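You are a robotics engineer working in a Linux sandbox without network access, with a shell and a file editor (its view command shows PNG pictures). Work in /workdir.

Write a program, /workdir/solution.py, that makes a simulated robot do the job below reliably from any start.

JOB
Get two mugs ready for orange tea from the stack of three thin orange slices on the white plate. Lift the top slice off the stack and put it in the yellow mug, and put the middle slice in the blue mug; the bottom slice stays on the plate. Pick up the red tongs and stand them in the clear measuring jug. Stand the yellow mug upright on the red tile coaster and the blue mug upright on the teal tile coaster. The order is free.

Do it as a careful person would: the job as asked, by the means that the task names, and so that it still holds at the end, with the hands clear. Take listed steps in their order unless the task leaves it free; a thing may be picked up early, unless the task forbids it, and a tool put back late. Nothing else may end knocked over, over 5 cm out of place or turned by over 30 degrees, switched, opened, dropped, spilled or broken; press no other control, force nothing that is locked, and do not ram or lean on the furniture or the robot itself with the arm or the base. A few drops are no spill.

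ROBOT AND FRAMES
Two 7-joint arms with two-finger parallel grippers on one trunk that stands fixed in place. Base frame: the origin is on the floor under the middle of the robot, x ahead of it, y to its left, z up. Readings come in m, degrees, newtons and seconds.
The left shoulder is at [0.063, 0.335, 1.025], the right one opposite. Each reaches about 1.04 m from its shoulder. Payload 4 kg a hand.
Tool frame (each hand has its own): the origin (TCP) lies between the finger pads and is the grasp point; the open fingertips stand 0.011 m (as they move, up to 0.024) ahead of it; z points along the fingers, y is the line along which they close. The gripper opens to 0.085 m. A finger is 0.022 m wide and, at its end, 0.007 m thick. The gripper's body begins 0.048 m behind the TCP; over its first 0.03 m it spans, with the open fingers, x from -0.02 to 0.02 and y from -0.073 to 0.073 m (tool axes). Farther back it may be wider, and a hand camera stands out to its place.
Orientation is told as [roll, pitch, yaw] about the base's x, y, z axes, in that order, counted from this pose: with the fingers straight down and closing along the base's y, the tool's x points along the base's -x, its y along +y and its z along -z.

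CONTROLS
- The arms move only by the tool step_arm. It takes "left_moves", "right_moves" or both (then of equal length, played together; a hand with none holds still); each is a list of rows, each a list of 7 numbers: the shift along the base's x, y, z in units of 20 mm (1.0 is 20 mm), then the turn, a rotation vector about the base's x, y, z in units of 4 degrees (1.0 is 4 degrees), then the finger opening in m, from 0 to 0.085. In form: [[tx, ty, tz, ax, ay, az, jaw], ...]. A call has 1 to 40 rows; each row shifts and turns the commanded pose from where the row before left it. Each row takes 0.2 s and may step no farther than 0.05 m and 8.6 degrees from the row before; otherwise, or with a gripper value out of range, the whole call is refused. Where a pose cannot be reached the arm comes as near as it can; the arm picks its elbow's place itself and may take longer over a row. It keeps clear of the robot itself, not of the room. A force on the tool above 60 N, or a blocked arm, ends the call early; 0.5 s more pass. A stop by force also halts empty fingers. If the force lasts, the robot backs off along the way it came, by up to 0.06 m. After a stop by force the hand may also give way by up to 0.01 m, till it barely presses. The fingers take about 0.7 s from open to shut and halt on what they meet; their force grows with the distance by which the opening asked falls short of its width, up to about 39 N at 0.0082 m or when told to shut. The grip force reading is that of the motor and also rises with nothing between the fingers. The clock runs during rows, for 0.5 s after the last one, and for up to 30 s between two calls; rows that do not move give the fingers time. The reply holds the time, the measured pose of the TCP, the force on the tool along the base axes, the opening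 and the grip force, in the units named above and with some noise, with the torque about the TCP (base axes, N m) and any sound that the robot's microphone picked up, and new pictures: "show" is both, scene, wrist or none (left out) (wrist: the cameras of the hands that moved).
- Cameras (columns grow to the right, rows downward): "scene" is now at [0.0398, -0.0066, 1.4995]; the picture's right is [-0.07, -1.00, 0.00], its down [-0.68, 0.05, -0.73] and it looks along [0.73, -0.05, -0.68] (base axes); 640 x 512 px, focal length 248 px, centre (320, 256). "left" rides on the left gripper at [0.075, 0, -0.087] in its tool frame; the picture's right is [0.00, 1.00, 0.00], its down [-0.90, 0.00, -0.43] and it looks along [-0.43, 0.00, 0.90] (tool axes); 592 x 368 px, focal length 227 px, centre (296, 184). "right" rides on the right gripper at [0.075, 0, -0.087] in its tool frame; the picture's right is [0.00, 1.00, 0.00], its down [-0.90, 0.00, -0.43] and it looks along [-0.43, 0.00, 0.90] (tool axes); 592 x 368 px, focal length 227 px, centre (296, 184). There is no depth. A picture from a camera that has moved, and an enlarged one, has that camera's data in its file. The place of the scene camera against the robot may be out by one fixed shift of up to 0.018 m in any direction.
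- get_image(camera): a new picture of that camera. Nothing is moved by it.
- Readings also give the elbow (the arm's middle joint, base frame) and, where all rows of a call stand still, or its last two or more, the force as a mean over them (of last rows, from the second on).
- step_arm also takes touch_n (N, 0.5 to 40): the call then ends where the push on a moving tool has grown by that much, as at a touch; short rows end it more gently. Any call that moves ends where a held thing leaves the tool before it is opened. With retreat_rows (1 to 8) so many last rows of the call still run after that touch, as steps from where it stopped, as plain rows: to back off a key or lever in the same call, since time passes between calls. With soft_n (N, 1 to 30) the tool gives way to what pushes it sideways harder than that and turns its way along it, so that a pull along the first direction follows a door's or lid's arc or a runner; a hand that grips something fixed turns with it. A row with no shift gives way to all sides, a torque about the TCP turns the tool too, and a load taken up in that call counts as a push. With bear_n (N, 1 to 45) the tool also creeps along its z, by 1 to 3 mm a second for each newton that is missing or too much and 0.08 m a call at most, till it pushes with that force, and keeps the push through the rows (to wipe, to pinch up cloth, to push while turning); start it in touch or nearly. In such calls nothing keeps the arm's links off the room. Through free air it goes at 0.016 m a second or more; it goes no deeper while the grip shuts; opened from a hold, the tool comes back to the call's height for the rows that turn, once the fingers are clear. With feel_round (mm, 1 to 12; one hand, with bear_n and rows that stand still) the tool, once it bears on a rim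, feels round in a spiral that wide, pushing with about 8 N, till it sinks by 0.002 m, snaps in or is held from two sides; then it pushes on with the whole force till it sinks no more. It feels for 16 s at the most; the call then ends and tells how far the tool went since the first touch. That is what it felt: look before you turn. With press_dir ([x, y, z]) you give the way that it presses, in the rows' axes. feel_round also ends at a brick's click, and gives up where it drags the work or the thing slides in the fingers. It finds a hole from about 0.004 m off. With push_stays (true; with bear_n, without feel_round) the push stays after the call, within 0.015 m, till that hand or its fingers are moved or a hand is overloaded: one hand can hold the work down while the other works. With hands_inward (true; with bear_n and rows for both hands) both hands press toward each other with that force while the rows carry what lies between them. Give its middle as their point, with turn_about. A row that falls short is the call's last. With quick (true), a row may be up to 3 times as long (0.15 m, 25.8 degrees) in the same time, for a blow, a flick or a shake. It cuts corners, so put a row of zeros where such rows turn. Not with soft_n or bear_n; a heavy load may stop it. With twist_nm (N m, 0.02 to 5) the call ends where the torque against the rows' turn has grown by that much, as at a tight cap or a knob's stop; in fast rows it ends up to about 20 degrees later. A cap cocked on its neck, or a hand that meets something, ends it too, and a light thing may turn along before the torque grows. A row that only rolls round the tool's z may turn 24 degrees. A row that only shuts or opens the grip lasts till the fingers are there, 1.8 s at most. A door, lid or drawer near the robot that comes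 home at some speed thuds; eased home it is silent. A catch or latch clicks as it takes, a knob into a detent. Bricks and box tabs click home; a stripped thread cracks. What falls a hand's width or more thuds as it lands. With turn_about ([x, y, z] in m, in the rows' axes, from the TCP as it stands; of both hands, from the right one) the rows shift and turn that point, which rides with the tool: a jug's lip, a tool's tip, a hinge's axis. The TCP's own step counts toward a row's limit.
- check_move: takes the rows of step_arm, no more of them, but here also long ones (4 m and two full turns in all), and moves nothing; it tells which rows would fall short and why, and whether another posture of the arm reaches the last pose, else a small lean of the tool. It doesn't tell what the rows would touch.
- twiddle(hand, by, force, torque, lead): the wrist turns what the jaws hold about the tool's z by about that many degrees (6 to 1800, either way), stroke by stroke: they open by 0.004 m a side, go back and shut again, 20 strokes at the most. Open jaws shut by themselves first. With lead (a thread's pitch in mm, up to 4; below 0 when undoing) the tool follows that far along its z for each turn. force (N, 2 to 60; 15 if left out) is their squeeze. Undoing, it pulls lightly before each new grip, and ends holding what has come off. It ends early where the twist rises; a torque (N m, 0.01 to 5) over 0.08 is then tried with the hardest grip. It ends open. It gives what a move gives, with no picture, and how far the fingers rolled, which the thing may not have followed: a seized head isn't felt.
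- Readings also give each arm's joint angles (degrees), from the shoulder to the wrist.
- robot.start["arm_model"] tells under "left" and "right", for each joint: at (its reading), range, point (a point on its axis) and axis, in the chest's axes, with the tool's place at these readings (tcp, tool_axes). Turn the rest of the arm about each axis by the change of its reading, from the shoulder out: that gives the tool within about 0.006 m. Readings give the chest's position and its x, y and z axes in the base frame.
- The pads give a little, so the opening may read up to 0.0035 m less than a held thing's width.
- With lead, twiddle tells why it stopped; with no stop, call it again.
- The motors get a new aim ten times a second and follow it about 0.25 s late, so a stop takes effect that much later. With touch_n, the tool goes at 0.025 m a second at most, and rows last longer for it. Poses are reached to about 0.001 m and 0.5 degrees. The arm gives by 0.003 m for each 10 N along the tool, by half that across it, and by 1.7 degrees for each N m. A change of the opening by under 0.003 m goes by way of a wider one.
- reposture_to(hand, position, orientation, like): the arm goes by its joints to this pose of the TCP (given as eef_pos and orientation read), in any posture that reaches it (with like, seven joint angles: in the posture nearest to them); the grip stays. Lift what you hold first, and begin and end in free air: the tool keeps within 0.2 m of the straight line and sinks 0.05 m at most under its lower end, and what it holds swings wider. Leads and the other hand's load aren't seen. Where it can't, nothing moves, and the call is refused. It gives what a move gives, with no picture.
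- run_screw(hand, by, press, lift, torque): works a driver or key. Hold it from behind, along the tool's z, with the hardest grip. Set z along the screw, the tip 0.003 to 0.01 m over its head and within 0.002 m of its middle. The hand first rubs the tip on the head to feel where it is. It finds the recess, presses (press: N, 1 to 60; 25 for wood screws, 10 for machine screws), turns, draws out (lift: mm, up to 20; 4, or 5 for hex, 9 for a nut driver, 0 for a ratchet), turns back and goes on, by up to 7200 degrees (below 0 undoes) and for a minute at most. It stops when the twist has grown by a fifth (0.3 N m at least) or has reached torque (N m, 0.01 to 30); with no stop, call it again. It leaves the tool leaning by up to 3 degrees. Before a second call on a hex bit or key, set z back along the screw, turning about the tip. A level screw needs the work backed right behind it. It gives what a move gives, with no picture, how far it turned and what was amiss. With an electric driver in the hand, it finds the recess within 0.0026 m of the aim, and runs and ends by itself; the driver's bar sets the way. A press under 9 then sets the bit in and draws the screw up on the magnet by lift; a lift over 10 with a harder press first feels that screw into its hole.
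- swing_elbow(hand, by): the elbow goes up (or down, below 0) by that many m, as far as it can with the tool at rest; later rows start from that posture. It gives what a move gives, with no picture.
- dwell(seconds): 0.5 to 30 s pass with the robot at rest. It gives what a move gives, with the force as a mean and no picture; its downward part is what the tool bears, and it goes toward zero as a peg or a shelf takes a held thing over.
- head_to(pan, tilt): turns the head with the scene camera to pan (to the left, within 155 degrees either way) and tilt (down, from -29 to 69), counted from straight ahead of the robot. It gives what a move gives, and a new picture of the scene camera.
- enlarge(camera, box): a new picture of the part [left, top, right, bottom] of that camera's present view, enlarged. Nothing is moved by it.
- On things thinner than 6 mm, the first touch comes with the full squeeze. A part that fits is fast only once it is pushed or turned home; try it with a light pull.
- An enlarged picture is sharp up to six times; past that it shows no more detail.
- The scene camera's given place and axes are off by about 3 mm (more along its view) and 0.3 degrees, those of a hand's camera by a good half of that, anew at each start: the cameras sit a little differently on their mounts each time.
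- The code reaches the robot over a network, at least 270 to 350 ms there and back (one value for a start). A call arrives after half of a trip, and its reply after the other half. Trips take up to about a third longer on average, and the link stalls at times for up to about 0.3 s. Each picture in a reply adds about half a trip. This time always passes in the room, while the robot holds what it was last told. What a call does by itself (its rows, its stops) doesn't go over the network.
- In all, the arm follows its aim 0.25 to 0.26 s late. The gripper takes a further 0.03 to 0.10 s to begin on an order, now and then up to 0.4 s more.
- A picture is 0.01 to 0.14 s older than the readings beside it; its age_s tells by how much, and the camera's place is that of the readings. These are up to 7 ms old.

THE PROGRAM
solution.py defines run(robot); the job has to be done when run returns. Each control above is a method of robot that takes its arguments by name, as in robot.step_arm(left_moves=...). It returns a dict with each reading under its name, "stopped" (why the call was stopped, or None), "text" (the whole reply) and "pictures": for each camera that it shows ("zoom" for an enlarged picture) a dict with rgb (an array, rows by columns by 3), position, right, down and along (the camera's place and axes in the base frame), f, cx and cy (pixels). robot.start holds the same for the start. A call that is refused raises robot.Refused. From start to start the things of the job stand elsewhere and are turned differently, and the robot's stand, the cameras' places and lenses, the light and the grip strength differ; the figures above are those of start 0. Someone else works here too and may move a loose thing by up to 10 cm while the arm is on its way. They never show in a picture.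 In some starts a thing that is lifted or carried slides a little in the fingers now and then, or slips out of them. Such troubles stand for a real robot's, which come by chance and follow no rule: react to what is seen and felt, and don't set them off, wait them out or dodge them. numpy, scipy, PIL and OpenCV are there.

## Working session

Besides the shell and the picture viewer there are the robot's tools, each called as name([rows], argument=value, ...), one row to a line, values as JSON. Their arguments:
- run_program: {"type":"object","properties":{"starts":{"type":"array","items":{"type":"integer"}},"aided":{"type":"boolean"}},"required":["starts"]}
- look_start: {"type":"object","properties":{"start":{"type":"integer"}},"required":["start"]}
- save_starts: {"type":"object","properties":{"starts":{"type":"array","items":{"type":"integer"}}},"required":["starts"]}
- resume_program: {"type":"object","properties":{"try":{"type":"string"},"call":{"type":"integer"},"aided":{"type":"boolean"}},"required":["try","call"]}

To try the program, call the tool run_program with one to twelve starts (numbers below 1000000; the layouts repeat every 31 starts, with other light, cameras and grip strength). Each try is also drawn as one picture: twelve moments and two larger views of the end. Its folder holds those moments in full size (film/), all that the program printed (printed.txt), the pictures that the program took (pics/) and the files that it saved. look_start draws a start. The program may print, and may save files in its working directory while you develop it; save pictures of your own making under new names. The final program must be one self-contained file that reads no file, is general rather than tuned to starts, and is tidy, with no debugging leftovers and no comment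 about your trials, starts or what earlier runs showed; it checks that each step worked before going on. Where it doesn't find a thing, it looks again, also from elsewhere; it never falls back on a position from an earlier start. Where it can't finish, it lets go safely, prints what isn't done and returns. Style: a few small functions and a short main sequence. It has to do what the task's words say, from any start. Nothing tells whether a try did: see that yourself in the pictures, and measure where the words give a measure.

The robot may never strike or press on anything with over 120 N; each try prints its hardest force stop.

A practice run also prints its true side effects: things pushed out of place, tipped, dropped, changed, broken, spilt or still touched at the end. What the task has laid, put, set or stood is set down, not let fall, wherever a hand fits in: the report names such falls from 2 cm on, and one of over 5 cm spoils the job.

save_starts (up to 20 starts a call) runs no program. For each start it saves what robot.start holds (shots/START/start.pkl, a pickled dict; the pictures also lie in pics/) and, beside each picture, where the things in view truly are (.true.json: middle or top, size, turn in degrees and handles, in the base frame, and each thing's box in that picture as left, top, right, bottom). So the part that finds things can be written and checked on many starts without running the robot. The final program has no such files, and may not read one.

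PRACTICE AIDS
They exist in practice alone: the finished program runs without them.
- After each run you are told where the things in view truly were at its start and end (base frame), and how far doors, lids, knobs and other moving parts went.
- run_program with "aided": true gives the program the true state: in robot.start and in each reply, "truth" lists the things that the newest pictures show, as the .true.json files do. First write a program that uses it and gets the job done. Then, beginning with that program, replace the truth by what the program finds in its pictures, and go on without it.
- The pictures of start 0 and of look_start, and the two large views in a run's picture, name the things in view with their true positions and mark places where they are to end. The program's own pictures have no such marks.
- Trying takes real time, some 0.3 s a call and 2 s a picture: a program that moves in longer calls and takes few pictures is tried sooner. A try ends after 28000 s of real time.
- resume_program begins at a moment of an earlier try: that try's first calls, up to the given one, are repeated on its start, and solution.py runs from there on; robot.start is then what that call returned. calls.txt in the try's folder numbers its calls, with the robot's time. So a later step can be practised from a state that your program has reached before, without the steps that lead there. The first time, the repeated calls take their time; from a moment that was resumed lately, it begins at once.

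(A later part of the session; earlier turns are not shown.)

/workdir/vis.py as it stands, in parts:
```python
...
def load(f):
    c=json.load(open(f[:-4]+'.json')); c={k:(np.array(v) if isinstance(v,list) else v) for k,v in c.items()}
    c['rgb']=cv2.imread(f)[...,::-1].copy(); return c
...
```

run_program(starts=[20,21,22,23,24,25,26,27,28,29,30])

```text
start 20: the program ran to its end; ended at 1214 s after 348 calls; force stops 0; side effects: none; picture: runs/040_start20/film.png
truly, at the start (base frame, m): orange slice middle [0.754, -0.16, 0.9], turned 90.0 degrees; mug middle [0.7, 0.399, 0.92], turned -8.0 degrees; orange slice middle [0.754, -0.16, 0.892], turned 90.0 degrees; mug middle [0.581, -0.046, 0.92], turned -48.0 degrees; tongs middle [0.811, 0.534, 0.89], turned 161.0 degrees; measuring jug middle [0.504, 0.539, 0.947], turned -163.0 degrees; tile coaster middle [1.036, 0.122, 0.879], turned -92.0 degrees; tile coaster middle [1.009, -0.004, 0.879], turned 94.0 degrees
truly, at the end (base frame, m): orange slice middle [0.754, -0.16, 0.9], turned 90.0 degrees; mug middle [0.7, 0.399, 0.92], turned -8.0 degrees; orange slice middle [0.754, -0.16, 0.892], turned 90.0 degrees; mug middle [0.581, -0.046, 0.92], turned -48.0 degrees; tongs middle [0.508, 0.576, 1.006], turned 92.0 degrees; measuring jug middle [0.504, 0.539, 0.947], turned -163.0 degrees; tile coaster middle [1.036, 0.122, 0.879], turned -92.0 degrees; tile coaster middle [1.009, -0.004, 0.879], turned 94.0 degrees; hand gel bottle middle [0.585, 0.76, 0.975], turned -18.0 degrees; repellent bottle middle [0.58, 0.835, 0.953], turned 16.0 degrees; candle jar lid middle [0.675, 0.82, 0.97], turned 90.0 degrees; coffee bag middle [0.62, -0.79, 0.937], turned 75.0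 degrees; tea tin lid middle [0.652, 0.74, 0.948], turned 90.0 degrees; citronella candle jar middle [0.675, 0.82, 0.925], turned 90.0 degrees; tea tin middle [0.652, 0.74, 0.914], turned 90.0 degrees; rattan tray middle [0.72, 0.79, 0.902], turned -180.0 degrees
Trouble: there is no way to take the stack to the yellow mug.
Trouble: there is no way to take the stack to the yellow mug.
Trouble: there is no way to take the stack to the yellow mug.
Trouble: there is no way to take the yellow mug to the red coaster.
Trouble: there is no way to take the yellow mug to the red coaster.
Trouble: there is no way to take the yellow mug to the red coaster.
Trouble: there is no way to take the blue mug to the teal coaster.
Trouble: there is no way to take the blue mug to the teal coaster.
Trouble: there is no way to take the blue mug to the teal coaster.
Trouble: there is no way to take the stack to the yellow mug.
Trouble: there is no way to take the stack to the yellow mug.
Trouble: there is no way to take the stack to the yellow mug.
Trouble: there is no way to take the yellow mug to the red coaster.
Trouble: there is no way to take the yellow mug to the red coaster.
Trouble: there is no way to take the yellow mug to the red coaster.
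Trouble: there is no way to take the blue mug to the teal coaster.
Trouble: there is no way to take the blue mug to the teal coaster.
Trouble: there is no way to take the blue mug to the teal coaster.
Trouble: there is no way to take the stack to the yellow mug.
Trouble: there is no way to take the stack to the yellow mug.
Trouble: there is no way to take the yellow mug to the red coaster.
Trouble: there is no way to take the yellow mug to the red coaster.
Trouble: there is no way to take the blue mug to the teal coaster.
Trouble: there is no way to take the blue mug to the teal coaster.
Not done: a slice in the yellow mug, a slice in the blue mug, the yellow mug on the red coaster, the blue mug on the teal coaster

start 21: the program ran to its end; ended at 871 s after 287 calls; force stops 0; side effects: none; picture: runs/040_start21/film.png
truly, at the start (base frame, m): orange slice middle [0.734, -0.31, 0.9], turned 90.0 degrees; mug middle [0.626, 0.058, 0.92], turned -179.0 degrees; orange slice middle [0.734, -0.31, 0.892], turned 90.0 degrees; mug middle [0.546, -0.088, 0.92], turned 96.0 degrees; tongs middle [0.908, 0.278, 0.89], turned -161.0 degrees; measuring jug middle [0.652, 0.225, 0.947], turned -167.0 degrees; tile coaster middle [0.972, 0.101, 0.879], turned 5.0 degrees; tile coaster middle [0.803, -0.027, 0.879], turned -141.0 degrees
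truly, at the end (base frame, m): mug middle [0.954, 0.109, 0.928], turned 157.0 degrees; mug middle [0.807, -0.008, 0.928], turned 80.0 degrees; tongs middle [0.908, 0.278, 0.89], turned -161.0 degrees; measuring jug middle [0.652, 0.225, 0.947], turned -167.0 degrees; tile coaster middle [0.972, 0.101, 0.879], turned 5.0 degrees; tile coaster middle [0.803, -0.027, 0.879], turned -141.0 degrees; coffee bag middle [0.62, -0.94, 0.937], turned 75.0 degrees; repellent bottle middle [0.58, 0.685, 0.953], turned 16.0 degrees; candle jar lid middle [0.675, 0.67, 0.97], turned 90.0 degrees; hand gel bottle middle [0.585, 0.61, 0.975], turned -18.0 degrees; citronella candle jar middle [0.675, 0.67, 0.925], turned 90.0 degrees; tea tin lid middle [0.652, 0.59, 0.948], turned 90.0 degrees; tea tin middle [0.652, 0.59, 0.914], turned 90.0 degrees
truly, parts that move: plate drawer slides from 0 (shut) to 425 (open) mm: 0 at the start, 0 to 0 on the way, 0 at the end
Trouble: the right arm fell short or was stopped: stopped in row 10 (right hand): the held thing left the tool; the commanded pose is now the measured one.
Trouble: the stray slice is not as high as it should be.
Trouble: there is no way to take the tongs to the jug.
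Trouble: there is no way to take the tongs to the jug.
Trouble: there is no way to take the tongs to the jug.
Trouble: there is no way to take the tongs to the jug.
Trouble: there is no way to take the tongs to the jug.
Trouble: there is no way to take the tongs to the jug.
Trouble: there is no way to take the tongs to the jug.
Trouble: there is no way to take the tongs to the jug.
Not done: the tongs in the jug

start 22: the program ran to its end; ended at 707 s after 250 calls; force stops 0; side effects: none; picture: runs/040_start22/film.png
truly, at the start (base frame, m): orange slice middle [0.56, -0.45, 0.9], turned 90.0 degrees; mug middle [0.546, 0.055, 0.92], turned -134.0 degrees; orange slice middle [0.56, -0.45, 0.892], turned 90.0 degrees; mug middle [0.485, -0.171, 0.92], turned 59.0 degrees; tongs middle [0.754, 0.246, 0.89], turned 5.0 degrees; measuring jug middle [0.476, 0.262, 0.947], turned 16.0 degrees; tile coaster middle [0.797, -0.178, 0.879], turned 38.0 degrees; tile coaster middle [0.702, -0.011, 0.879], turned 105.0 degrees; orange slice middle [0.56, -0.45, 0.884], turned 90.0 degrees
truly, at the end (base frame, m): mug middle [0.784, -0.191, 0.928], turned -134.0 degrees; orange slice middle [0.702, -0.012, 0.893], turned 97.0 degrees; mug middle [0.703, 0.006, 0.928], turned 86.0 degrees; tongs middle [0.446, 0.221, 1.008], turned 88.0 degrees; measuring jug middle [0.476, 0.262, 0.947], turned 17.0 degrees; tile coaster middle [0.797, -0.178, 0.879], turned 38.0 degrees; tile coaster middle [0.702, -0.011, 0.879], turned 105.0 degrees; coffee bag middle [0.62, -0.99, 0.937], turned 75.0 degrees; repellent bottle middle [0.58, 0.635, 0.953], turned 16.0 degrees; candle jar lid middle [0.675, 0.62, 0.97], turned 90.0 degrees; hand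 gel bottle middle [0.585, 0.56, 0.975], turned -18.0 degrees; citronella candle jar middle [0.675, 0.62, 0.925], turned 90.0 degrees; tea tin lid middle [0.652, 0.54, 0.948], turned 90.0 degrees
truly, parts that move: cutlery top drawer slides from 0 (shut) to 425 (open) mm: 0 at the start, 0 to 0 on the way, 0 at the end; plate drawer slides from 0 (shut) to 425 (open) mm: 0 at the start, 0 to 0 on the way, 0 at the end; linen top drawer slides from 0 (shut) to 425 (open) mm: 0 at the start, 0 to 0 on the way, 0 at the end
Trouble: the right arm fell short or was stopped: stopped in row 3 (right hand): the held thing left the tool; the commanded pose is now the measured one.
Trouble: the right arm fell short or was stopped: stopped in row 21 (right hand): the held thing left the tool; the commanded pose is now the measured one.
Trouble: the slice is not between the fingers.
Not done: nothing

start 23: the program ran to its end; ended at 428 s after 152 calls; force stops 0; side effects: none; picture: runs/040_start23/film.png
truly, at the start (base frame, m): orange slice middle [0.56, -0.454, 0.9], turned 90.0 degrees; mug middle [0.53, 0.037, 0.92], turned -52.0 degrees; orange slice middle [0.56, -0.454, 0.892], turned 90.0 degrees; mug middle [0.508, -0.237, 0.92], turned -170.0 degrees; tongs middle [0.861, 0.053, 0.89], turned -165.0 degrees; measuring jug middle [0.621, 0.226, 0.947], turned 148.0 degrees; tile coaster middle [0.821, -0.184, 0.879], turned -61.0 degrees; tile coaster middle [0.771, -0.38, 0.879], turned 64.0 degrees
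truly, at the end (base frame, m): mug middle [0.833, -0.195, 0.928], turned -48.0 degrees; mug middle [0.754, -0.384, 0.928], turned -165.0 degrees; tongs middle [0.644, 0.251, 1.006], turned 47.0 degrees; measuring jug middle [0.62, 0.226, 0.947], turned 148.0 degrees; tile coaster middle [0.821, -0.184, 0.879], turned -61.0 degrees; tile coaster middle [0.771, -0.38, 0.879], turned 64.0 degrees; coffee bag middle [0.62, -0.99, 0.937], turned 75.0 degrees; repellent bottle middle [0.58, 0.635, 0.953], turned 16.0 degrees; candle jar lid middle [0.675, 0.62, 0.97], turned 90.0 degrees; hand gel bottle middle [0.585, 0.56, 0.975], turned -18.0 degrees; citronella candle jar middle [0.675, 0.62, 0.925], turned 90.0 degrees; tea tin lid middle [0.652, 0.54, 0.948], turned 90.0 degrees
truly, parts that move: cutlery top drawer slides from 0 (shut) to 425 (open) mm: 0 at the start, 0 to 0 on the way, 0 at the end; plate drawer slides from 0 (shut) to 425 (open) mm: 0 at the start, 0 to 0 on the way, 0 at the end
Not done: nothing

start 24: the program ran to its end; ended at 422 s after 152 calls; force stops 0; side effects: none; picture: runs/040_start24/film.png
truly, at the start (base frame, m): orange slice middle [0.56, -0.467, 0.9], turned 90.0 degrees; mug middle [0.456, -0.056, 0.92], turned 21.0 degrees; orange slice middle [0.56, -0.467, 0.892], turned 90.0 degrees; mug middle [0.514, -0.192, 0.92], turned -169.0 degrees; tongs middle [0.834, 0.154, 0.89], turned -123.0 degrees; measuring jug middle [0.491, 0.133, 0.947], turned 176.0 degrees; tile coaster middle [0.705, -0.054, 0.879], turned -111.0 degrees; tile coaster middle [0.828, -0.216, 0.879], turned 62.0 degrees
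truly, at the end (base frame, m): orange slice middle [0.705, -0.054, 0.893], turned 87.0 degrees; mug middle [0.722, -0.049, 0.928], turned 17.0 degrees; mug middle [0.811, -0.22, 0.928], turned -165.0 degrees; tongs middle [0.529, 0.107, 1.006], turned -75.0 degrees; measuring jug middle [0.491, 0.135, 0.947], turned 176.0 degrees; tile coaster middle [0.705, -0.054, 0.879], turned -111.0 degrees; tile coaster middle [0.828, -0.216, 0.879], turned 62.0 degrees; coffee bag middle [0.62, -1.04, 0.937], turned 75.0 degrees; repellent bottle middle [0.58, 0.585, 0.953], turned 16.0 degrees; candle jar lid middle [0.675, 0.57, 0.97], turned 90.0 degrees; hand gel bottle middle [0.585, 0.51, 0.975], turned -18.0 degrees; citronella candle jar middle [0.675, 0.57, 0.925], turned 90.0 degrees
truly, parts that move: cutlery top drawer slides from 0 (shut) to 425 (open) mm: 0 at the start, 0 to 0 on the way, 0 at the end; plate drawer slides from 0 (shut) to 425 (open) mm: 0 at the start, 0 to 0 on the way, 0 at the end
Not done: nothing

start 25: the program ran to its end; ended at 492 s after 175 calls; force stops 0; side effects: none; picture: runs/040_start25/film.png
truly, at the start (base frame, m): orange slice middle [0.527, -0.36, 0.9], turned 90.0 degrees; mug middle [0.489, 0.072, 0.92], turned -7.0 degrees; orange slice middle [0.527, -0.36, 0.892], turned 90.0 degrees; mug middle [0.49, -0.126, 0.92], turned 127.0 degrees; tongs middle [0.741, 0.302, 0.89], turned 19.0 degrees; measuring jug middle [0.468, 0.302, 0.947], turned 179.0 degrees; tile coaster middle [0.751, -0.052, 0.879], turned 72.0 degrees; tile coaster middle [0.751, -0.232, 0.879], turned -124.0 degrees; fruit plate middle [0.544, -0.33, 0.884], turned 90.0 degrees; orange slice middle [0.527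, -0.36, 0.884], turned 90.0 degrees
truly, at the end (base frame, m): orange slice middle [0.749, -0.052, 0.893], turned 88.0 degrees; mug middle [0.767, -0.055, 0.928], turned -11.0 degrees; mug middle [0.742, -0.215, 0.928], turned 123.0 degrees; tongs middle [0.478, 0.262, 1.009], turned 105.0 degrees; measuring jug middle [0.468, 0.302, 0.947], turned 179.0 degrees; tile coaster middle [0.751, -0.052, 0.879], turned 72.0 degrees; tile coaster middle [0.751, -0.232, 0.879], turned -124.0 degrees; coffee bag middle [0.62, -0.99, 0.937], turned 75.0 degrees; repellent bottle middle [0.58, 0.635, 0.953], turned 16.0 degrees; candle jar lid middle [0.675, 0.62, 0.97], turned 90.0 degrees; hand gel bottle middle [0.585, 0.56, 0.975], turned -18.0 degrees; citronella candle jar middle [0.675, 0.62, 0.925], turned 90.0 degrees; tea tin lid middle [0.652, 0.54, 0.948], turned 90.0 degrees
truly, parts that move: plate drawer slides from 0 (shut) to 425 (open) mm: 0 at the start, 0 to 0 on the way, 0 at the end; cutlery top drawer slides from 0 (shut) to 425 (open) mm: 0 at the start, 0 to 0 on the way, 0 at the end
Trouble: the tongs are not under the fingers.
Not done: nothing

start 26: the program ran to its end; ended at 719 s after 250 calls; force stops 0; side effects: none; picture: runs/040_start26/film.png
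truly, at the start (base frame, m): orange slice middle [0.499, -0.36, 0.9], turned 90.0 degrees; mug middle [0.463, 0.06, 0.92], turned -123.0 degrees; orange slice middle [0.499, -0.36, 0.892], turned 90.0 degrees; mug middle [0.511, -0.084, 0.92], turned 178.0 degrees; tongs middle [0.605, 0.3, 0.89], turned 89.0 degrees; measuring jug middle [0.456, 0.335, 0.947], turned 90.0 degrees; tile coaster middle [0.738, 0.042, 0.879], turned 63.0 degrees; tile coaster middle [0.727, -0.192, 0.879], turned -24.0 degrees; fruit plate middle [0.516, -0.33, 0.884], turned 90.0 degrees; orange slice middle [0.499, -0.36, 0.884], turned 90.0 degrees
truly, at the end (base frame, m): orange slice middle [0.736, 0.042, 0.893], turned 89.0 degrees; mug middle [0.726, 0.027, 0.928], turned -124.0 degrees; mug middle [0.676, -0.129, 0.928], turned 174.0 degrees; tongs middle [0.485, 0.349, 1.008], turned -115.0 degrees; measuring jug middle [0.456, 0.335, 0.947], turned 90.0 degrees; tile coaster middle [0.738, 0.042, 0.879], turned 63.0 degrees; tile coaster middle [0.696, -0.13, 0.879], turned -23.0 degrees; coffee bag middle [0.62, -0.99, 0.937], turned 75.0 degrees; repellent bottle middle [0.58, 0.635, 0.953], turned 16.0 degrees; candle jar lid middle [0.675, 0.62, 0.97], turned 90.0 degrees; hand gel bottle middle [0.585, 0.56, 0.975], turned -18.0 degrees; citronella candle jar middle [0.675, 0.62, 0.925], turned 90.0 degrees; tea tin lid middle [0.652, 0.54, 0.948], turned 90.0 degrees
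truly, parts that move: plate drawer slides from 0 (shut) to 425 (open) mm: 0 at the start, 0 to 0 on the way, 0 at the end; cutlery top drawer slides from 0 (shut) to 425 (open) mm: 0 at the start, 0 to 0 on the way, 0 at the end; linen top drawer slides from 0 (shut) to 425 (open) mm: 0 at the start, 0 to 0 on the way, 0 at the end
Trouble: the right arm fell short or was stopped: stopped in row 15 (right hand): the held thing left the tool; the commanded pose is now the measured one.
Trouble: the right arm fell short or was stopped: stopped in row 16 (right hand): the held thing left the tool; the commanded pose is now the measured one.
Trouble: the yellow mug has slid down in the fingers.
Not done: nothing

start 27: the program ran to its end; ended at 494 s after 175 calls; force stops 0; side effects: none; picture: runs/040_start27/film.png
truly, at the start (base frame, m): orange slice middle [0.628, -0.41, 0.9], turned 90.0 degrees; mug middle [0.585, 0.019, 0.92], turned -13.0 degrees; orange slice middle [0.628, -0.41, 0.892], turned 90.0 degrees; mug middle [0.513, -0.148, 0.92], turned -105.0 degrees; tongs middle [0.744, 0.23, 0.89], turned 144.0 degrees; measuring jug middle [0.503, 0.307, 0.947], turned -131.0 degrees; tile coaster middle [0.877, -0.186, 0.879], turned -114.0 degrees; tile coaster middle [0.873, -0.015, 0.879], turned -46.0 degrees
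truly, at the end (base frame, m): mug middle [0.895, -0.186, 0.928], turned -1.0 degrees; orange slice middle [0.872, -0.016, 0.893], turned 134.0 degrees; mug middle [0.881, -0.031, 0.928], turned -61.0 degrees; tongs middle [0.539, 0.293, 1.007], turned -72.0 degrees; measuring jug middle [0.503, 0.307, 0.947], turned -131.0 degrees; tile coaster middle [0.877, -0.186, 0.879], turned -114.0 degrees; tile coaster middle [0.873, -0.015, 0.879], turned -46.0 degrees; coffee bag middle [0.62, -1.04, 0.937], turned 75.0 degrees; repellent bottle middle [0.58, 0.585, 0.953], turned 16.0 degrees; candle jar lid middle [0.675, 0.57, 0.97], turned 90.0 degrees; hand gel bottle middle [0.585, 0.51, 0.975], turned -18.0 degrees; citronella candle jar middle [0.675, 0.57, 0.925], turned 90.0 degrees
truly, parts that move: plate drawer slides from 0 (shut) to 425 (open) mm: 0 at the start, 0 to 0 on the way, 0 at the end; cutlery top drawer slides from 0 (shut) to 425 (open) mm: 0 at the start, 0 to 0 on the way, 0 at the end; linen top drawer slides from 0 (shut) to 425 (open) mm: 0 at the start, 0 to 0 on the way, 0 at the end
Trouble: the tongs are not under the fingers.
Not done: nothing

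start 28: the program ran to its end; ended at 629 s after 219 calls; force stops 0; side effects: none; picture: runs/040_start28/film.png
truly, at the start (base frame, m): orange slice middle [0.525, -0.31, 0.9], turned 90.0 degrees; mug middle [0.479, 0.076, 0.92], turned -161.0 degrees; orange slice middle [0.525, -0.31, 0.892], turned 90.0 degrees; mug middle [0.527, -0.058, 0.92], turned 170.0 degrees; tongs middle [0.597, 0.242, 0.89], turned -172.0 degrees; measuring jug middle [0.493, 0.434, 0.947], turned 90.0 degrees; tile coaster middle [0.776, 0.032, 0.879], turned -174.0 degrees; tile coaster middle [0.706, -0.102, 0.879], turned 14.0 degrees; fruit plate middle [0.542, -0.28, 0.884], turned 90.0 degrees; orange slice middle [0.525, -0.31, 0.884], turned 90.0 degrees
truly, at the end (base frame, m): orange slice middle [0.775, 0.031, 0.893], turned 94.0 degrees; mug middle [0.759, 0.024, 0.928], turned -157.0 degrees; mug middle [0.688, -0.095, 0.928], turned 163.0 degrees; tongs middle [0.475, 0.448, 1.006], turned 94.0 degrees; measuring jug middle [0.493, 0.433, 0.947], turned 90.0 degrees; tile coaster middle [0.776, 0.032, 0.879], turned -174.0 degrees; tile coaster middle [0.706, -0.102, 0.879], turned 14.0 degrees; coffee bag middle [0.62, -0.94, 0.937], turned 75.0 degrees; repellent bottle middle [0.58, 0.685, 0.953], turned 16.0 degrees; candle jar lid middle [0.675, 0.67, 0.97], turned 90.0 degrees; hand gel bottle middle [0.585, 0.61, 0.975], turned -18.0 degrees; citronella candle jar middle [0.675, 0.67, 0.925], turned 90.0 degrees; tea tin lid middle [0.652, 0.59, 0.948], turned 90.0 degrees; tea tin middle [0.652, 0.59, 0.914], turned 90.0 degrees; rattan tray middle [0.72, 0.64, 0.902], turned -180.0 degrees
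truly, parts that move: plate drawer slides from 0 (shut) to 425 (open) mm: 0 at the start, 0 to 0 on the way, 0 at the end; linen top drawer slides from 0 (shut) to 425 (open) mm: 0 at the start, 0 to 0 on the way, 0 at the end
Trouble: the hand has lost the stack.
Trouble: the slice is not between the fingers.
Not done: nothing

start 29: the program ran to its end; ended at 504 s after 180 calls; force stops 0; side effects: none; picture: runs/040_start29/film.png
truly, at the start (base frame, m): orange slice middle [0.56, -0.533, 0.9], turned 90.0 degrees; mug middle [0.542, -0.01, 0.92], turned -172.0 degrees; orange slice middle [0.56, -0.533, 0.892], turned 90.0 degrees; mug middle [0.445, -0.313, 0.92], turned -76.0 degrees; tongs middle [0.802, 0.122, 0.89], turned 152.0 degrees; measuring jug middle [0.534, 0.332, 0.947], turned -41.0 degrees; tile coaster middle [0.798, -0.209, 0.879], turned -106.0 degrees; tile coaster middle [0.768, -0.541, 0.879], turned -45.0 degrees
truly, at the end (base frame, m): mug middle [0.781, -0.216, 0.928], turned -156.0 degrees; mug middle [0.772, -0.557, 0.928], turned -78.0 degrees; tongs middle [0.518, 0.376, 1.006], turned 77.0 degrees; measuring jug middle [0.534, 0.331, 0.947], turned -41.0 degrees; tile coaster middle [0.798, -0.209, 0.879], turned -106.0 degrees; tile coaster middle [0.768, -0.541, 0.879], turned -45.0 degrees; coffee bag middle [0.62, -0.99, 0.937], turned 75.0 degrees; repellent bottle middle [0.58, 0.635, 0.953], turned 16.0 degrees; candle jar lid middle [0.675, 0.62, 0.97], turned 90.0 degrees; hand gel bottle middle [0.585, 0.56, 0.975], turned -18.0 degrees; citronella candle jar middle [0.675, 0.62, 0.925], turned 90.0 degrees; tea tin lid middle [0.652, 0.54, 0.948], turned 90.0 degrees
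truly, parts that move: cutlery top drawer slides from 0 (shut) to 425 (open) mm: 0 at the start, 0 to 0 on the way, 0 at the end; plate drawer slides from 0 (shut) to 425 (open) mm: 0 at the start, 0 to 0 on the way, 0 at the end; linen top drawer slides from 0 (shut) to 425 (open) mm: 0 at the start, 0 to 0 on the way, 0 at the end
Trouble: the right arm fell short or was stopped: stopped in row 8 (right hand): the held thing left the tool; the commanded pose is now the measured one.
Not done: nothing

start 30: the program ran to its end; ended at 522 s after 178 calls; force stops 0; side effects: none; picture: runs/040_start30/film.png
truly, at the start (base frame, m): orange slice middle [0.496, -0.36, 0.9], turned 90.0 degrees; mug middle [0.454, 0.008, 0.92], turned -10.0 degrees; orange slice middle [0.496, -0.36, 0.892], turned 90.0 degrees; mug middle [0.469, -0.148, 0.92], turned -166.0 degrees; tongs middle [0.559, 0.136, 0.89], turned 165.0 degrees; measuring jug middle [0.664, 0.331, 0.947], turned 50.0 degrees; tile coaster middle [0.742, 0.001, 0.879], turned -138.0 degrees; tile coaster middle [0.774, -0.273, 0.879], turned -112.0 degrees; fruit plate middle [0.513, -0.33, 0.884], turned 90.0 degrees; orange slice middle [0.496, -0.36, 0.884], turned 90.0 degrees
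truly, at the end (base frame, m): orange slice middle [0.74, 0.0, 0.893], turned 94.0 degrees; mug middle [0.757, -0.003, 0.928], turned -7.0 degrees; mug middle [0.756, -0.276, 0.928], turned -166.0 degrees; tongs middle [0.669, 0.283, 1.008], turned 133.0 degrees; measuring jug middle [0.664, 0.332, 0.947], turned 51.0 degrees; tile coaster middle [0.742, 0.001, 0.879], turned -138.0 degrees; tile coaster middle [0.774, -0.273, 0.879], turned -112.0 degrees; coffee bag middle [0.62, -0.99, 0.937], turned 75.0 degrees; repellent bottle middle [0.58, 0.635, 0.953], turned 16.0 degrees; candle jar lid middle [0.675, 0.62, 0.97], turned 90.0 degrees; hand gel bottle middle [0.585, 0.56, 0.975], turned -18.0 degrees; citronella candle jar middle [0.675, 0.62, 0.925], turned 90.0 degrees; tea tin lid middle [0.652, 0.54, 0.948], turned 90.0 degrees
truly, parts that move: plate drawer slides from 0 (shut) to 425 (open) mm: 0 at the start, 0 to 0 on the way, 0 at the end; cutlery top drawer slides from 0 (shut) to 425 (open) mm: 0 at the start, 0 to 0 on the way, 0 at the end; linen top drawer slides from 0 (shut) to 425 (open) mm: 0 at the start, 0 to 0 on the way, 0 at the end
Trouble: the tongs are not between the fingers.
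Not done: nothing
```

View /workdir/runs/040_start20/film.png

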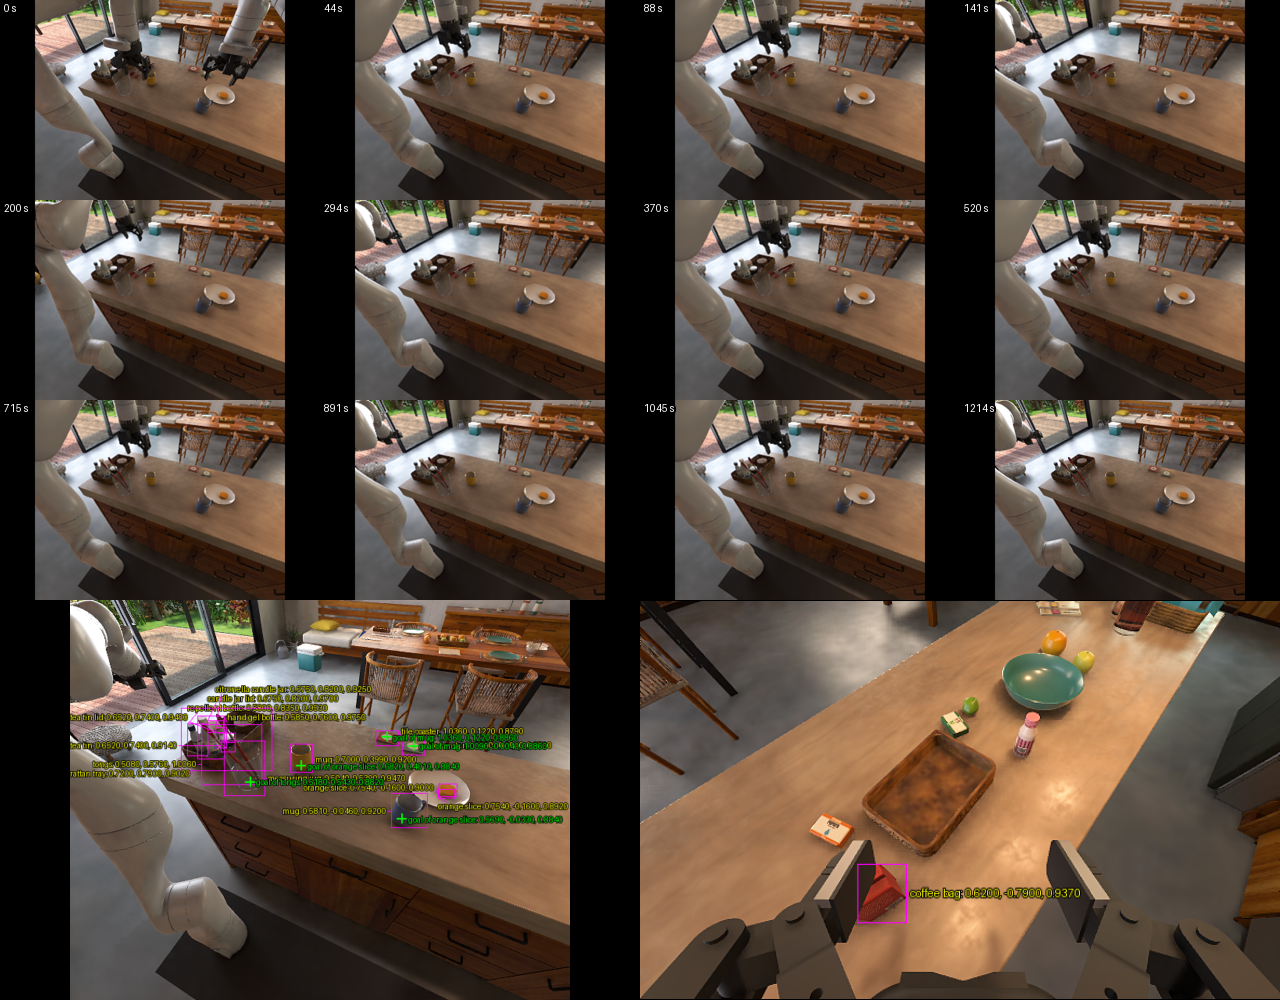

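View /workdir/runs/040_start21/film.png

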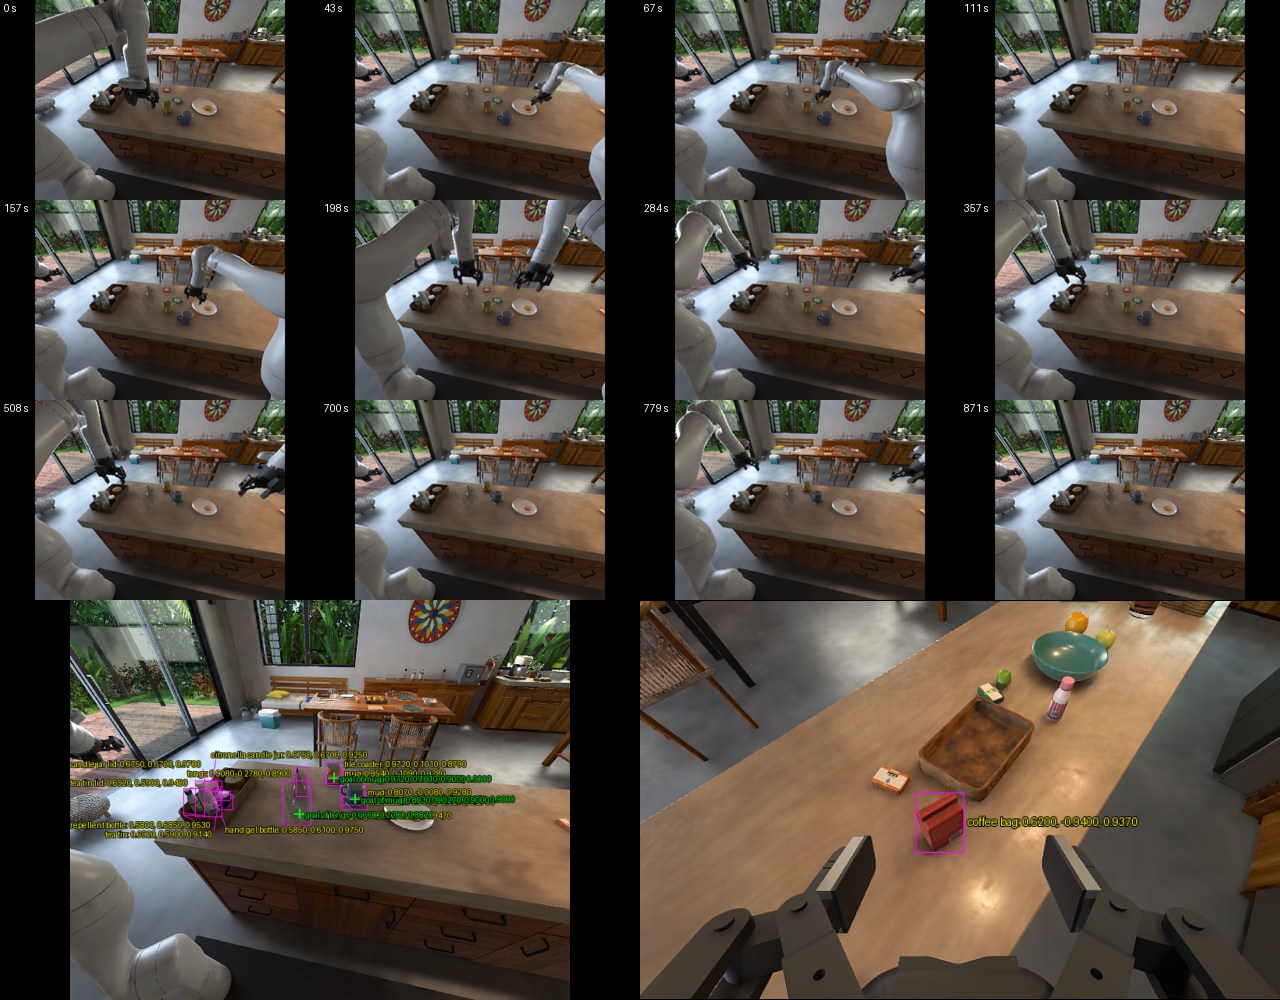

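```bash
cd /workdir && cat tq.py && cat lay.py && ls shots | tr '\n' ' '; ls runs/040_start21 runs/040_start21/film
```

```text
"""planner + IK replica on known and jittered layouts"""
import pickle,core as S,numpy as np,time,sys,ik
from tp import Fake,desc
def raise_elbow(q):
    q=np.radians(q); G=ik.fk(q)[0]
    for _ in range(25):
        T,ps,ax=ik.fk(q); J=np.vstack([np.cross(ax,T[:3,3]-ps).T,ax.T]); n=np.linalg.svd(J)[2][-1]
        g=sum(np.cross(ax[i],ps[3]-ps[i])[2]*n[i] for i in range(3))
        if abs(g)<.02: break
        q=ik.solve(np.clip(q+.08*n*np.sign(g),ik.LIM[:,0],ik.LIM[:,1]),G)[0]
    return np.degrees(q)
class Sim:
    def __init__(s,arm): s.arm=arm; s.q=np.array(S.REST_JOINTS,float); s.e=0; s.gap=9; s.Q=[]
    def fine(s,stops,boxes):
        a=s.arm; P=S.track([a.aim,*stops],.004); P=np.concatenate([S.blend(P[:-1],P[1:],np.full(len(P)-1,f)) for f in (0,.33,.66)]); balls=np.vstack([S.hand_body(a.jaw),a.load])
        c=S.margins(S.carried(P,balls),balls[:,3],boxes)*.03+.001; e=S.margins(S.carried(np.array([a.aim,stops[-1]]),balls),balls[:,3],boxes).min(0)*.03+.001
        return c.min(), (c.min(0)-e.clip(max=.025)).min()
    def go(s,stops,boxes):
        Q,e=ik.follow(s.q,list(stops),.03,s.arm.side); s.q=Q[-1]; s.e=max(s.e,e); s.Q+=list(Q); s.arm.aim=stops[-1]
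        for q in Q[::2]:
            ps=ik.fk(np.radians(q))[1]; pts=np.vstack([np.linspace(ps[1],ps[3],5),np.linspace(ps[3],ps[5],5)])*[1,1 if s.arm.side=='left' else -1,1]
            s.gap=min(s.gap,S.gaps(pts,boxes).min()-.055)
def trial(L,tag,quiet=False):
    cell=S.Cell.__new__(S.Cell); cell.arms=[S.Arm(Fake(),h) for h in('left','right')]; cell.filled=set()
    cell.things={k:S.Thing(v[0].copy(),v[1]) for k,v in L.items()}
    slices=[S.SliceErrand(cell,'stack',m,'') for m in S.MUGS]; mugs=[S.MugErrand(cell,m,c,'') for m,c in zip(S.MUGS,S.COASTERS)]
    mugs.sort(key=lambda e:-cell.things[e.goal].at[0]); ways=[]
    for e in slices+mugs+[S.TongsErrand(cell,'tongs','jug','')]:
        t=time.time(); e.tries=1
        for a in cell.arms: a.aim=a.rest; a.load=a.load[:0]; a.jaw=.085
        arm,pl=min(((a,e.plan(a)) for a in cell.arms),key=lambda c:c[1][0]); cost,g,arm.jaw,e.held=pl; e.arm=arm; sim=Sim(arm)
        msg=''
        try:
            if cost>=50: raise S.Trouble('no plan')
            B=cell.boxes(); sim.go(arm.route(S.aloft(e.standoff(g)),B),B); sim.q=raise_elbow(sim.q)
            sim.go([e.standoff(g),g,S.raised(g,e.lift)],B); arm.jaw={'S':.055,'M':.078,'T':.014}[type(e).__name__[0]]
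            arm.load=np.c_[S.carried(e.held,e.body),e.body[:,3]]; p=e.best_place(); B=cell.boxes(e.load); a0=arm.aim
            w=arm.route(S.raised(p,e.entry),B); W=S.spot(np.concatenate([a0[None],w])); ln=np.linalg.norm(np.diff(W,axis=0),axis=1).sum(); ways.append(W)
            cl=sim.fine(w,B)
            sim.go([*w,p,e.retreat(p),S.aloft(e.retreat(p))],B)
            fr=g@e.held; Q=np.array(sim.Q)
            msg='%s | %s rise %.2f len %.2f xmin %.2f'%(desc(g),desc(p),W[:,2].max()-W[0,2],ln,W[1:3,0].min())
            if isinstance(e,S.SliceErrand): cell.filled.add(e.goal); cell.things['stack'].at[2]-=.008
            elif isinstance(e,S.MugErrand): f=p@e.held; cell.things[e.load]=S.Thing(S.spot(f),S.bearing(f[:3,0]))
            else:
                msg+=' tips' if fr[:3,0]@S.heading(cell.things['tongs'].turn)>0 else ' HINGE'
                msg+=' roll %.0f'%np.degrees(np.arcsin(g[2,1]))
                cell.things['tongs stood']=cell.things['jug']; del cell.things['tongs']
            msg+=' | J2 %.0f J3 %.0f J5 %.0f J6 %.0f J7 %.0f gap %.2f'%(Q[:,1].max(),abs(Q[:,2]).max(),abs(Q[:,4]).max(),Q[:,5].min(),abs(Q[:,6]).max(),sim.gap)
            msg+=' clear %.3f %.3f %.1fs'%(*cl,time.time()-t)
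            if cl[1]<-.008: msg+=' !!! clear'
            if sim.e>.002: msg+=' !!! short %.3f'%sim.e
            if sim.gap<.02: msg+=' !!! link'
            sim.e=0; sim.gap=9
            arm.load=arm.load[:0]; arm.jaw=.085; B=cell.boxes(); sim.go(arm.route(arm.rest.copy(),B),B)
            if sim.e>.002: msg+=' (back short)'
            if sim.gap<.02: msg+=' !!! link back'
        except S.Trouble as x: msg+=' !!! '+str(x)
        if not quiet or '!!!' in msg: print(tag,e.load[:6],e.goal[:6],arm.side[0],'%.1f'%cost,msg,flush=True)
    return ways
def jitter(L,rng,amount=.045):
    for _ in range(500):
        M={k:(v[0].copy(),v[1]) for k,v in L.items()}
        for k in M:
            if k in('tray','stack'): continue
            d=np.append(rng.uniform(-amount,amount,2),0); M[k]=(M[k][0]+d,rng.uniform(-180,180) if k!='plate' else 0.)
            if k=='plate': M['stack']=(M['stack'][0]+d,0.)
        ok=all(M[k][0][0]>lo for k,lo in(('jug',.46),('yellow mug',.44),('blue mug',.44),('plate',.5))) and all(v[0][0]<1.0 for v in M.values())
        x,y=np.mgrid[.35:1.15:.01,-.6:.6:.01]; pts=np.stack([x,y,0*x],-1).reshape(-1,3); n=0
        for k,v in M.items():
            if k=='stack': continue
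            b=S.boxes_of({k:S.Thing(*v)}); b[:,7]=-1; n=n+(S.gaps(pts,b).min(1)<.012)
        if ok and n.max()<=1: return M
if __name__=='__main__':
    L=pickle.load(open('layouts.pkl','rb'))
    if sys.argv[1:2]==['j']:
        for seed in range(int(sys.argv[2]),int(sys.argv[3])):
            rng=np.random.default_rng(seed); M=jitter(L[list(L)[seed%len(L)]],rng)
            if M: trial(M,'j%d'%seed)
    else:
        for s in L:
            if len(sys.argv)<2 or str(s) in sys.argv: trial(L[s],s)
import pickle,core as S,numpy as np
from vis import *
AL=np.array([-.4312,0,.9023]); DN=np.array([-.9023,0,-.4312]); CM=np.array([[0,1.,0],DN,AL])
def tool(p):
    R=np.array([p['right'],p['down'],p['along']]).T@CM; M=np.eye(4); M[:3,:3]=R; M[:3,3]=p['position']-R@[.075,0,-.087]; return M
L={}
for s,P,T in surveys():
    vs=[]
    for h in('left','right'):
        ps=[p for c,p in P[3:] if c==h][:2]; v=[S.View(p,.085) for p in ps]; tt=[tool(p) for p in ps]
        a,b,ab=S.camera_shift(v[:1],tt[:1]),S.camera_shift(v[1:],tt[1:]),S.camera_shift(v,tt)
        print(s,h,np.round(1000*(a-ab),1),np.round(1000*(b-ab),1),end=' ')
        vs+=[S.View(p,.085,t[:3,:3]@ab,v[0].cast) for p,t in zip(ps,tt)]
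    print()
    th=lambda m,z=0:(np.append(m[0],.875+z),m[1])
    ft=[th(m)[0] for m in T['mugs']]
    c={k:S.find_coaster(vs,k,ft) for k in('red','teal')}; tr=S.find_tray(vs)
    L[s]={'yellow mug':th(T['mugs'][0]),'blue mug':th(T['mugs'][1]),'red coaster':(c['red'].at,c['red'].turn),'teal coaster':(c['teal'].at,c['teal'].turn),'stack':th(T['slice'],.029),'plate':th((T['slice'][0]+[.017,.03],0)),'jug':th(T['jug']),'tongs':th(T['tongs']),'tray':(tr.at,0)}
pickle.dump(L,open('layouts.pkl','wb'))
0 1 10 11 12 126 13 14 15 16 17 18 19 2 3 33 35 38 4 40 42 43 45 47 48 49 5 50 6 62 63 64 65 66 67 68 7 8 9 95 runs/040_start21:
calls.txt
film
film.png
pics
printed.txt
solution.py

runs/040_start21/film:
00_0s.png
01_43s.png
02_67s.png
03_111s.png
04_157s.png
05_198s.png
06_284s.png
07_357s.png
08_508s.png
09_700s.png
10_779s.png
11_871s.png
```

save_starts(starts=[20,21,22,23,24,25,26,27,28,29,30])

```text
shots/20: start.pkl, pics/000_scene.true.json, pics/000_right.true.json, pics/000_left.true.json
shots/21: start.pkl, pics/000_scene.true.json, pics/000_right.true.json, pics/000_left.true.json
shots/22: start.pkl, pics/000_scene.true.json, pics/000_right.true.json, pics/000_left.true.json
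shots/23: start.pkl, pics/000_scene.true.json, pics/000_right.true.json, pics/000_left.true.json
shots/24: start.pkl, pics/000_scene.true.json, pics/000_right.true.json, pics/000_left.true.json
shots/25: start.pkl, pics/000_scene.true.json, pics/000_right.true.json, pics/000_left.true.json
shots/26: start.pkl, pics/000_scene.true.json, pics/000_right.true.json, pics/000_left.true.json
shots/27: start.pkl, pics/000_scene.true.json, pics/000_right.true.json, pics/000_left.true.json
shots/28: start.pkl, pics/000_scene.true.json, pics/000_right.true.json, pics/000_left.true.json
shots/29: start.pkl, pics/000_scene.true.json, pics/000_right.true.json, pics/000_left.true.json
shots/30: start.pkl, pics/000_scene.true.json, pics/000_right.true.json, pics/000_left.true.json
```

```bash
cd /workdir && cat tp.py | head -20; sed -n 1,40p tv2.py; cat ik.py | head -50; ls runs/040_start20/pics | head -20; python3 -c "
import pickle; L=pickle.load(open('layouts.pkl','rb')); print(list(L)); print(L[0])"
```

```text
import pickle,core as S,numpy as np,time,sys
class Fake:
    def __init__(s):
        s.start={'left_eef_pos':[.5,.85,1.22],'left_orientation':[0,0,0],'right_eef_pos':[.5,-.85,1.22],'right_orientation':[0,0,0]}
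def desc(p):
    z=p[:3,2]; az=S.bearing(z); tl=np.degrees(np.arccos(-z[2])); r=S.turn_between(S.pose(np.zeros(3),S.aimed(az,tl)),p)
    return 'az%4.0f t%3.0f r%4.0f'%(az,tl,r@z)
def trial(L,tag,quiet=False):
    cell=S.Cell.__new__(S.Cell); cell.arms=[S.Arm(Fake(),h) for h in('left','right')]; cell.filled=set()
    cell.things={k:S.Thing(v[0].copy(),v[1]) for k,v in L.items()}
    slices=[S.SliceErrand(cell,'stack',m,'') for m in S.MUGS]; mugs=[S.MugErrand(cell,m,c,'') for m,c in zip(S.MUGS,S.COASTERS)]
    mugs.sort(key=lambda e:-cell.things[e.goal].at[0]); res=[]
    for e in slices+mugs+[S.TongsErrand(cell,'tongs','jug','')]:
        t=time.time(); e.tries=1
        for a in cell.arms: a.aim=a.rest; a.load=a.load[:0]; a.jaw=.085
        arm,pl=min(((a,e.plan(a)) for a in cell.arms),key=lambda c:c[1][0]); cost,g,arm.jaw,e.held=pl; e.arm=arm
        msg=''
        try:
            if cost>=50: raise S.Trouble('no plan')
            arm.route(S.aloft(e.standoff(g)),cell.boxes()); arm.aim=S.raised(g,e.lift); arm.jaw={'S':.055,'M':.078,'T':.014}[type(e).__name__[0]]
import sys,time,glob,re,os
from vis import *
import core as S
AL=np.array([-.4312,0,.9023]); DN=np.array([-.9023,0,-.4312]); CM=np.array([[0,1.,0],DN,AL])
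def tool(p):
    R=np.array([p['right'],p['down'],p['along']]).T@CM; M=np.eye(4); M[:3,:3]=R; M[:3,3]=p['position']-R@[.075,0,-.087]; return M
def err(f,t,sym=360,turn=True):
    if isinstance(t,list): t=min(t,key=lambda m:np.linalg.norm(m[0]-f.at[:2]))
    return '%3.0f%3.0f'%tuple(1000*(f.at[:2]-t[0]))+('%4.0f'%((f.turn-t[1]+sym/2)%sym-sym/2) if turn else '')+' %.2f'%f.match
def run_views(d):
    cal={}
    for h in('left','right'):
        p=load([f for f in sorted(glob.glob(d+'/pics/*_%s.png'%h))][1]); v=S.View(p); cal[h]=(S.camera_shift([v],[tool(p)]),v.cast)
    def mk(f,jaw=.085):
        if '/' not in f: f=d+'/pics/'+f+'.png'
        p=load(f); sh,cast=cal[f.split('_')[-1][:-4]]; return S.View(p,tool(p)[:3,:3]@sh,cast).past_fingers(jaw)
    return mk
def newcell():
    c=S.Cell.__new__(S.Cell); c.things={}; c.filled=set(); return c
if __name__=='__main__':
    for s,P,T in surveys():
        t=time.time(); vs=[]
        for h in('left','right'):
            ps=[p for c,p in P[3:] if c==h][:2]; v=S.View(ps[0]); sh=S.camera_shift([v],[tool(ps[0])])
            vs+=[S.View(p,tool(p)[:3,:3]@sh,v.cast).past_fingers(.085) for p in ps]
        c=newcell(); miss=c.recognise(vs); dt=time.time()-t; K=c.things
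        st=c.find('stray slice',vs,None)
        j2=S.find_jug([v.beside_mugs(c.places(*S.MUGS)) for v in vs],S.boxes_of(c.known('tray','plate','jug',*S.MUGS,*S.COASTERS)))
        g=lambda n,*a,**k: err(K[n],*a,**k) if n in K else '---'
        print('%2d'%s,'Y',g('yellow mug',T['mugs']),'|B',g('blue mug',T['mugs']),'|R',g('red coaster',T['coasters'],90),'|T',g('teal coaster',T['coasters'],90),'|J',g('jug',T['jug']),'%.2f'%j2.match,'|t',g('tongs',T['tongs']),'|s',g('stack',T['slice'],turn=0),'|p',g('plate',(T['slice'][0]+[.017,.03],0),turn=0),'stray %.2f'%st.match,[m for m in miss if m!='stray slice'],'%.1fs'%dt,flush=True)
def run_surveys(d):
    """groups of survey picture files, by the tool height and pairing"""
    F=sorted(glob.glob(d+'/pics/*_left.png')+glob.glob(d+'/pics/*_right.png')); F=[f for f in F if not f.split('/')[-1].startswith('000')]
    G=[];cur=[]
    for f in F:
        c=json.load(open(f[:-3]+'json')); t=tool({k:np.array(v) for k,v in c.items() if isinstance(v,list)})
        other=f.replace('_left','_right') if '_left' in f else f.replace('_right','_left')
        if os.path.exists(other) and t[2,3]>1.19: cur.append(f)
        elif cur: G.append(cur); cur=[]
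    return G+[cur]*bool(cur)
import pickle,numpy as np,core as S
from scipy.spatial.transform import Rotation as Ro
_m=pickle.load(open('shots/0/start.pkl','rb'))['arm_model']['left']
AT=np.radians(_m['at']); P=np.array(_m['point'])+[0,0,1.025]; A=S.unit(np.array(_m['axis'])); LIM=np.radians(_m['range'])
T0=np.eye(4); T0[:3,3]=np.array(_m['tcp'])+[0,0,1.025]; T0[:3,:3]=Ro.from_matrix(np.array(_m['tool_axes']).T).as_matrix()
K=np.array([[[0,-a[2],a[1]],[a[2],0,-a[0]],[-a[1],a[0],0]] for a in A])
def fk(q):
    R=np.eye(3); t=np.zeros(3); ps=[];ax=[]
    for i in range(7):
        ps.append(R@P[i]+t); ax.append(R@A[i]); d=q[i]-AT[i]
        r=np.eye(3)+np.sin(d)*K[i]+(1-np.cos(d))*K[i]@K[i]
        t=t+R@(P[i]-r@P[i]); R=R@r
    T=np.eye(4); T[:3,:3]=R@T0[:3,:3]; T[:3,3]=R@T0[:3,3]+t
    return T,np.array(ps),np.array(ax)
def logr(R):
    v=np.array([R[2,1]-R[1,2],R[0,2]-R[2,0],R[1,0]-R[0,1]])/2; s=np.linalg.norm(v)
    return v if s<1e-9 else v/s*np.arctan2(s,(np.trace(R)-1)/2)
W=np.ones(7); LAM=.02; WR=.3
def solve(q,G,n=12):
    for _ in range(n):
        T,ps,ax=fk(q); e=np.r_[G[:3,3]-T[:3,3],WR*logr(G[:3,:3]@T[:3,:3].T)]
        if np.linalg.norm(e)<2e-4: break
        J=np.vstack([np.cross(ax,T[:3,3]-ps).T,WR*ax.T])
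        dq=W*(J.T@np.linalg.solve((J*W)@J.T+LAM**2*np.eye(6),e))
        q=np.clip(q+dq*min(1,.3/abs(dq).max()),LIM[:,0],LIM[:,1])
    return q,np.linalg.norm(e)
def follow(q,stops,step=.02,side='left'):
    """joint path (deg) along stops; worst error; arm points"""
    if side=='right': stops=[S.MIRROR@s@S.MIRROR for s in stops]
    q=np.radians(q); Q=[];E=[]
    for G in S.track([fk(q)[0],*stops],step)[1:]:
        q,e=solve(q,G); Q.append(q);E.append(e)
    return np.degrees(Q),max(E)
if __name__=='__main__':
    np.set_printoptions(precision=0,suppress=True)
    q=[-48,16,2,80,-1,29,1]; print(fk(np.radians(q))[0][:3,3]*1000)
    for s in ((0.36, 0.44, 1.25, 20), (0.35, 0.2, 1.25, 27), (0.64, 0.22, 1.22, 38)):
        Q,e=follow(q,[S.pose(s[:3],S.aimed(0,s[3]))]); q=Q[-1]; print(q,e)
    print('want [-46 -10 -12 81 -13 92 32] [-47 -27 -40 86 -19 87 2] [-122 -26 -104 70 -33 65 12]')
    q=[-51,16,-2,80,1,29,-1]
    Q,e=follow(q,[S.pose((.634,-.157,1.06),S.aimed(36,54))],side='right'); print(Q[-1],'want [-30 23 -44 109 -57 10 83]')
    q=[-23,20,-35,109,-68,14,92]
    for p,az,w in(((.635,-.158,.988),36,'-17 27 -28 115 -117 16 144'),((.675,-.128,.952),36,'-6 34 -20 110 -127 17 152'),((.675,-.129,.993),36,'-17 33 -35 107 -115 7 143'),((.797,-.133,.992),34,'-24 55 -60 82 -112 -17 157'),((.921,-.139,.992),32,'-14 83 -104 49 -83 -51 176')):
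        Q,e=follow(q,[S.pose(p,S.aimed(az,54))],side='right'); q=Q[-1]; print(q,'%.4f'%e,w)
000_left.json
000_left.png
000_right.json
000_right.png
000_scene.json
000_scene.png
005_left.json
005_left.png
005_right.json
005_right.png
006_left.json
006_left.png
006_right.json
006_right.png
007_left.json
007_left.png
007_right.json
007_right.png
016_left.json
016_left.png
[0, 1, 2, 3, 4, 5, 6, 7, 8, 9, 10, 11, 12, 13, 14, 15, 16, 17, 18, 19]
{'yellow mug': (array([0.47298067, 0.00186023, 0.875     ]), -19.0), 'blue mug': (array([ 0.50204912, -0.15646134,  0.875     ]), -103.0), 'red coaster': (array([ 0.849, -0.087,  0.875]), np.float64(41.5)), 'teal coaster': (array([ 0.649, -0.089,  0.875]), np.float64(78.5)), 'stack': (array([ 0.56 , -0.431,  0.904]), 0), 'plate': (array([ 0.577, -0.401,  0.875]), 0), 'jug': (array([0.512     , 0.21887564, 0.875     ]), 120.0), 'tongs': (array([0.78082365, 0.14017792, 0.875     ]), 16.0), 'tray': (array([0.69 , 0.476, 0.875]), 0)}
```

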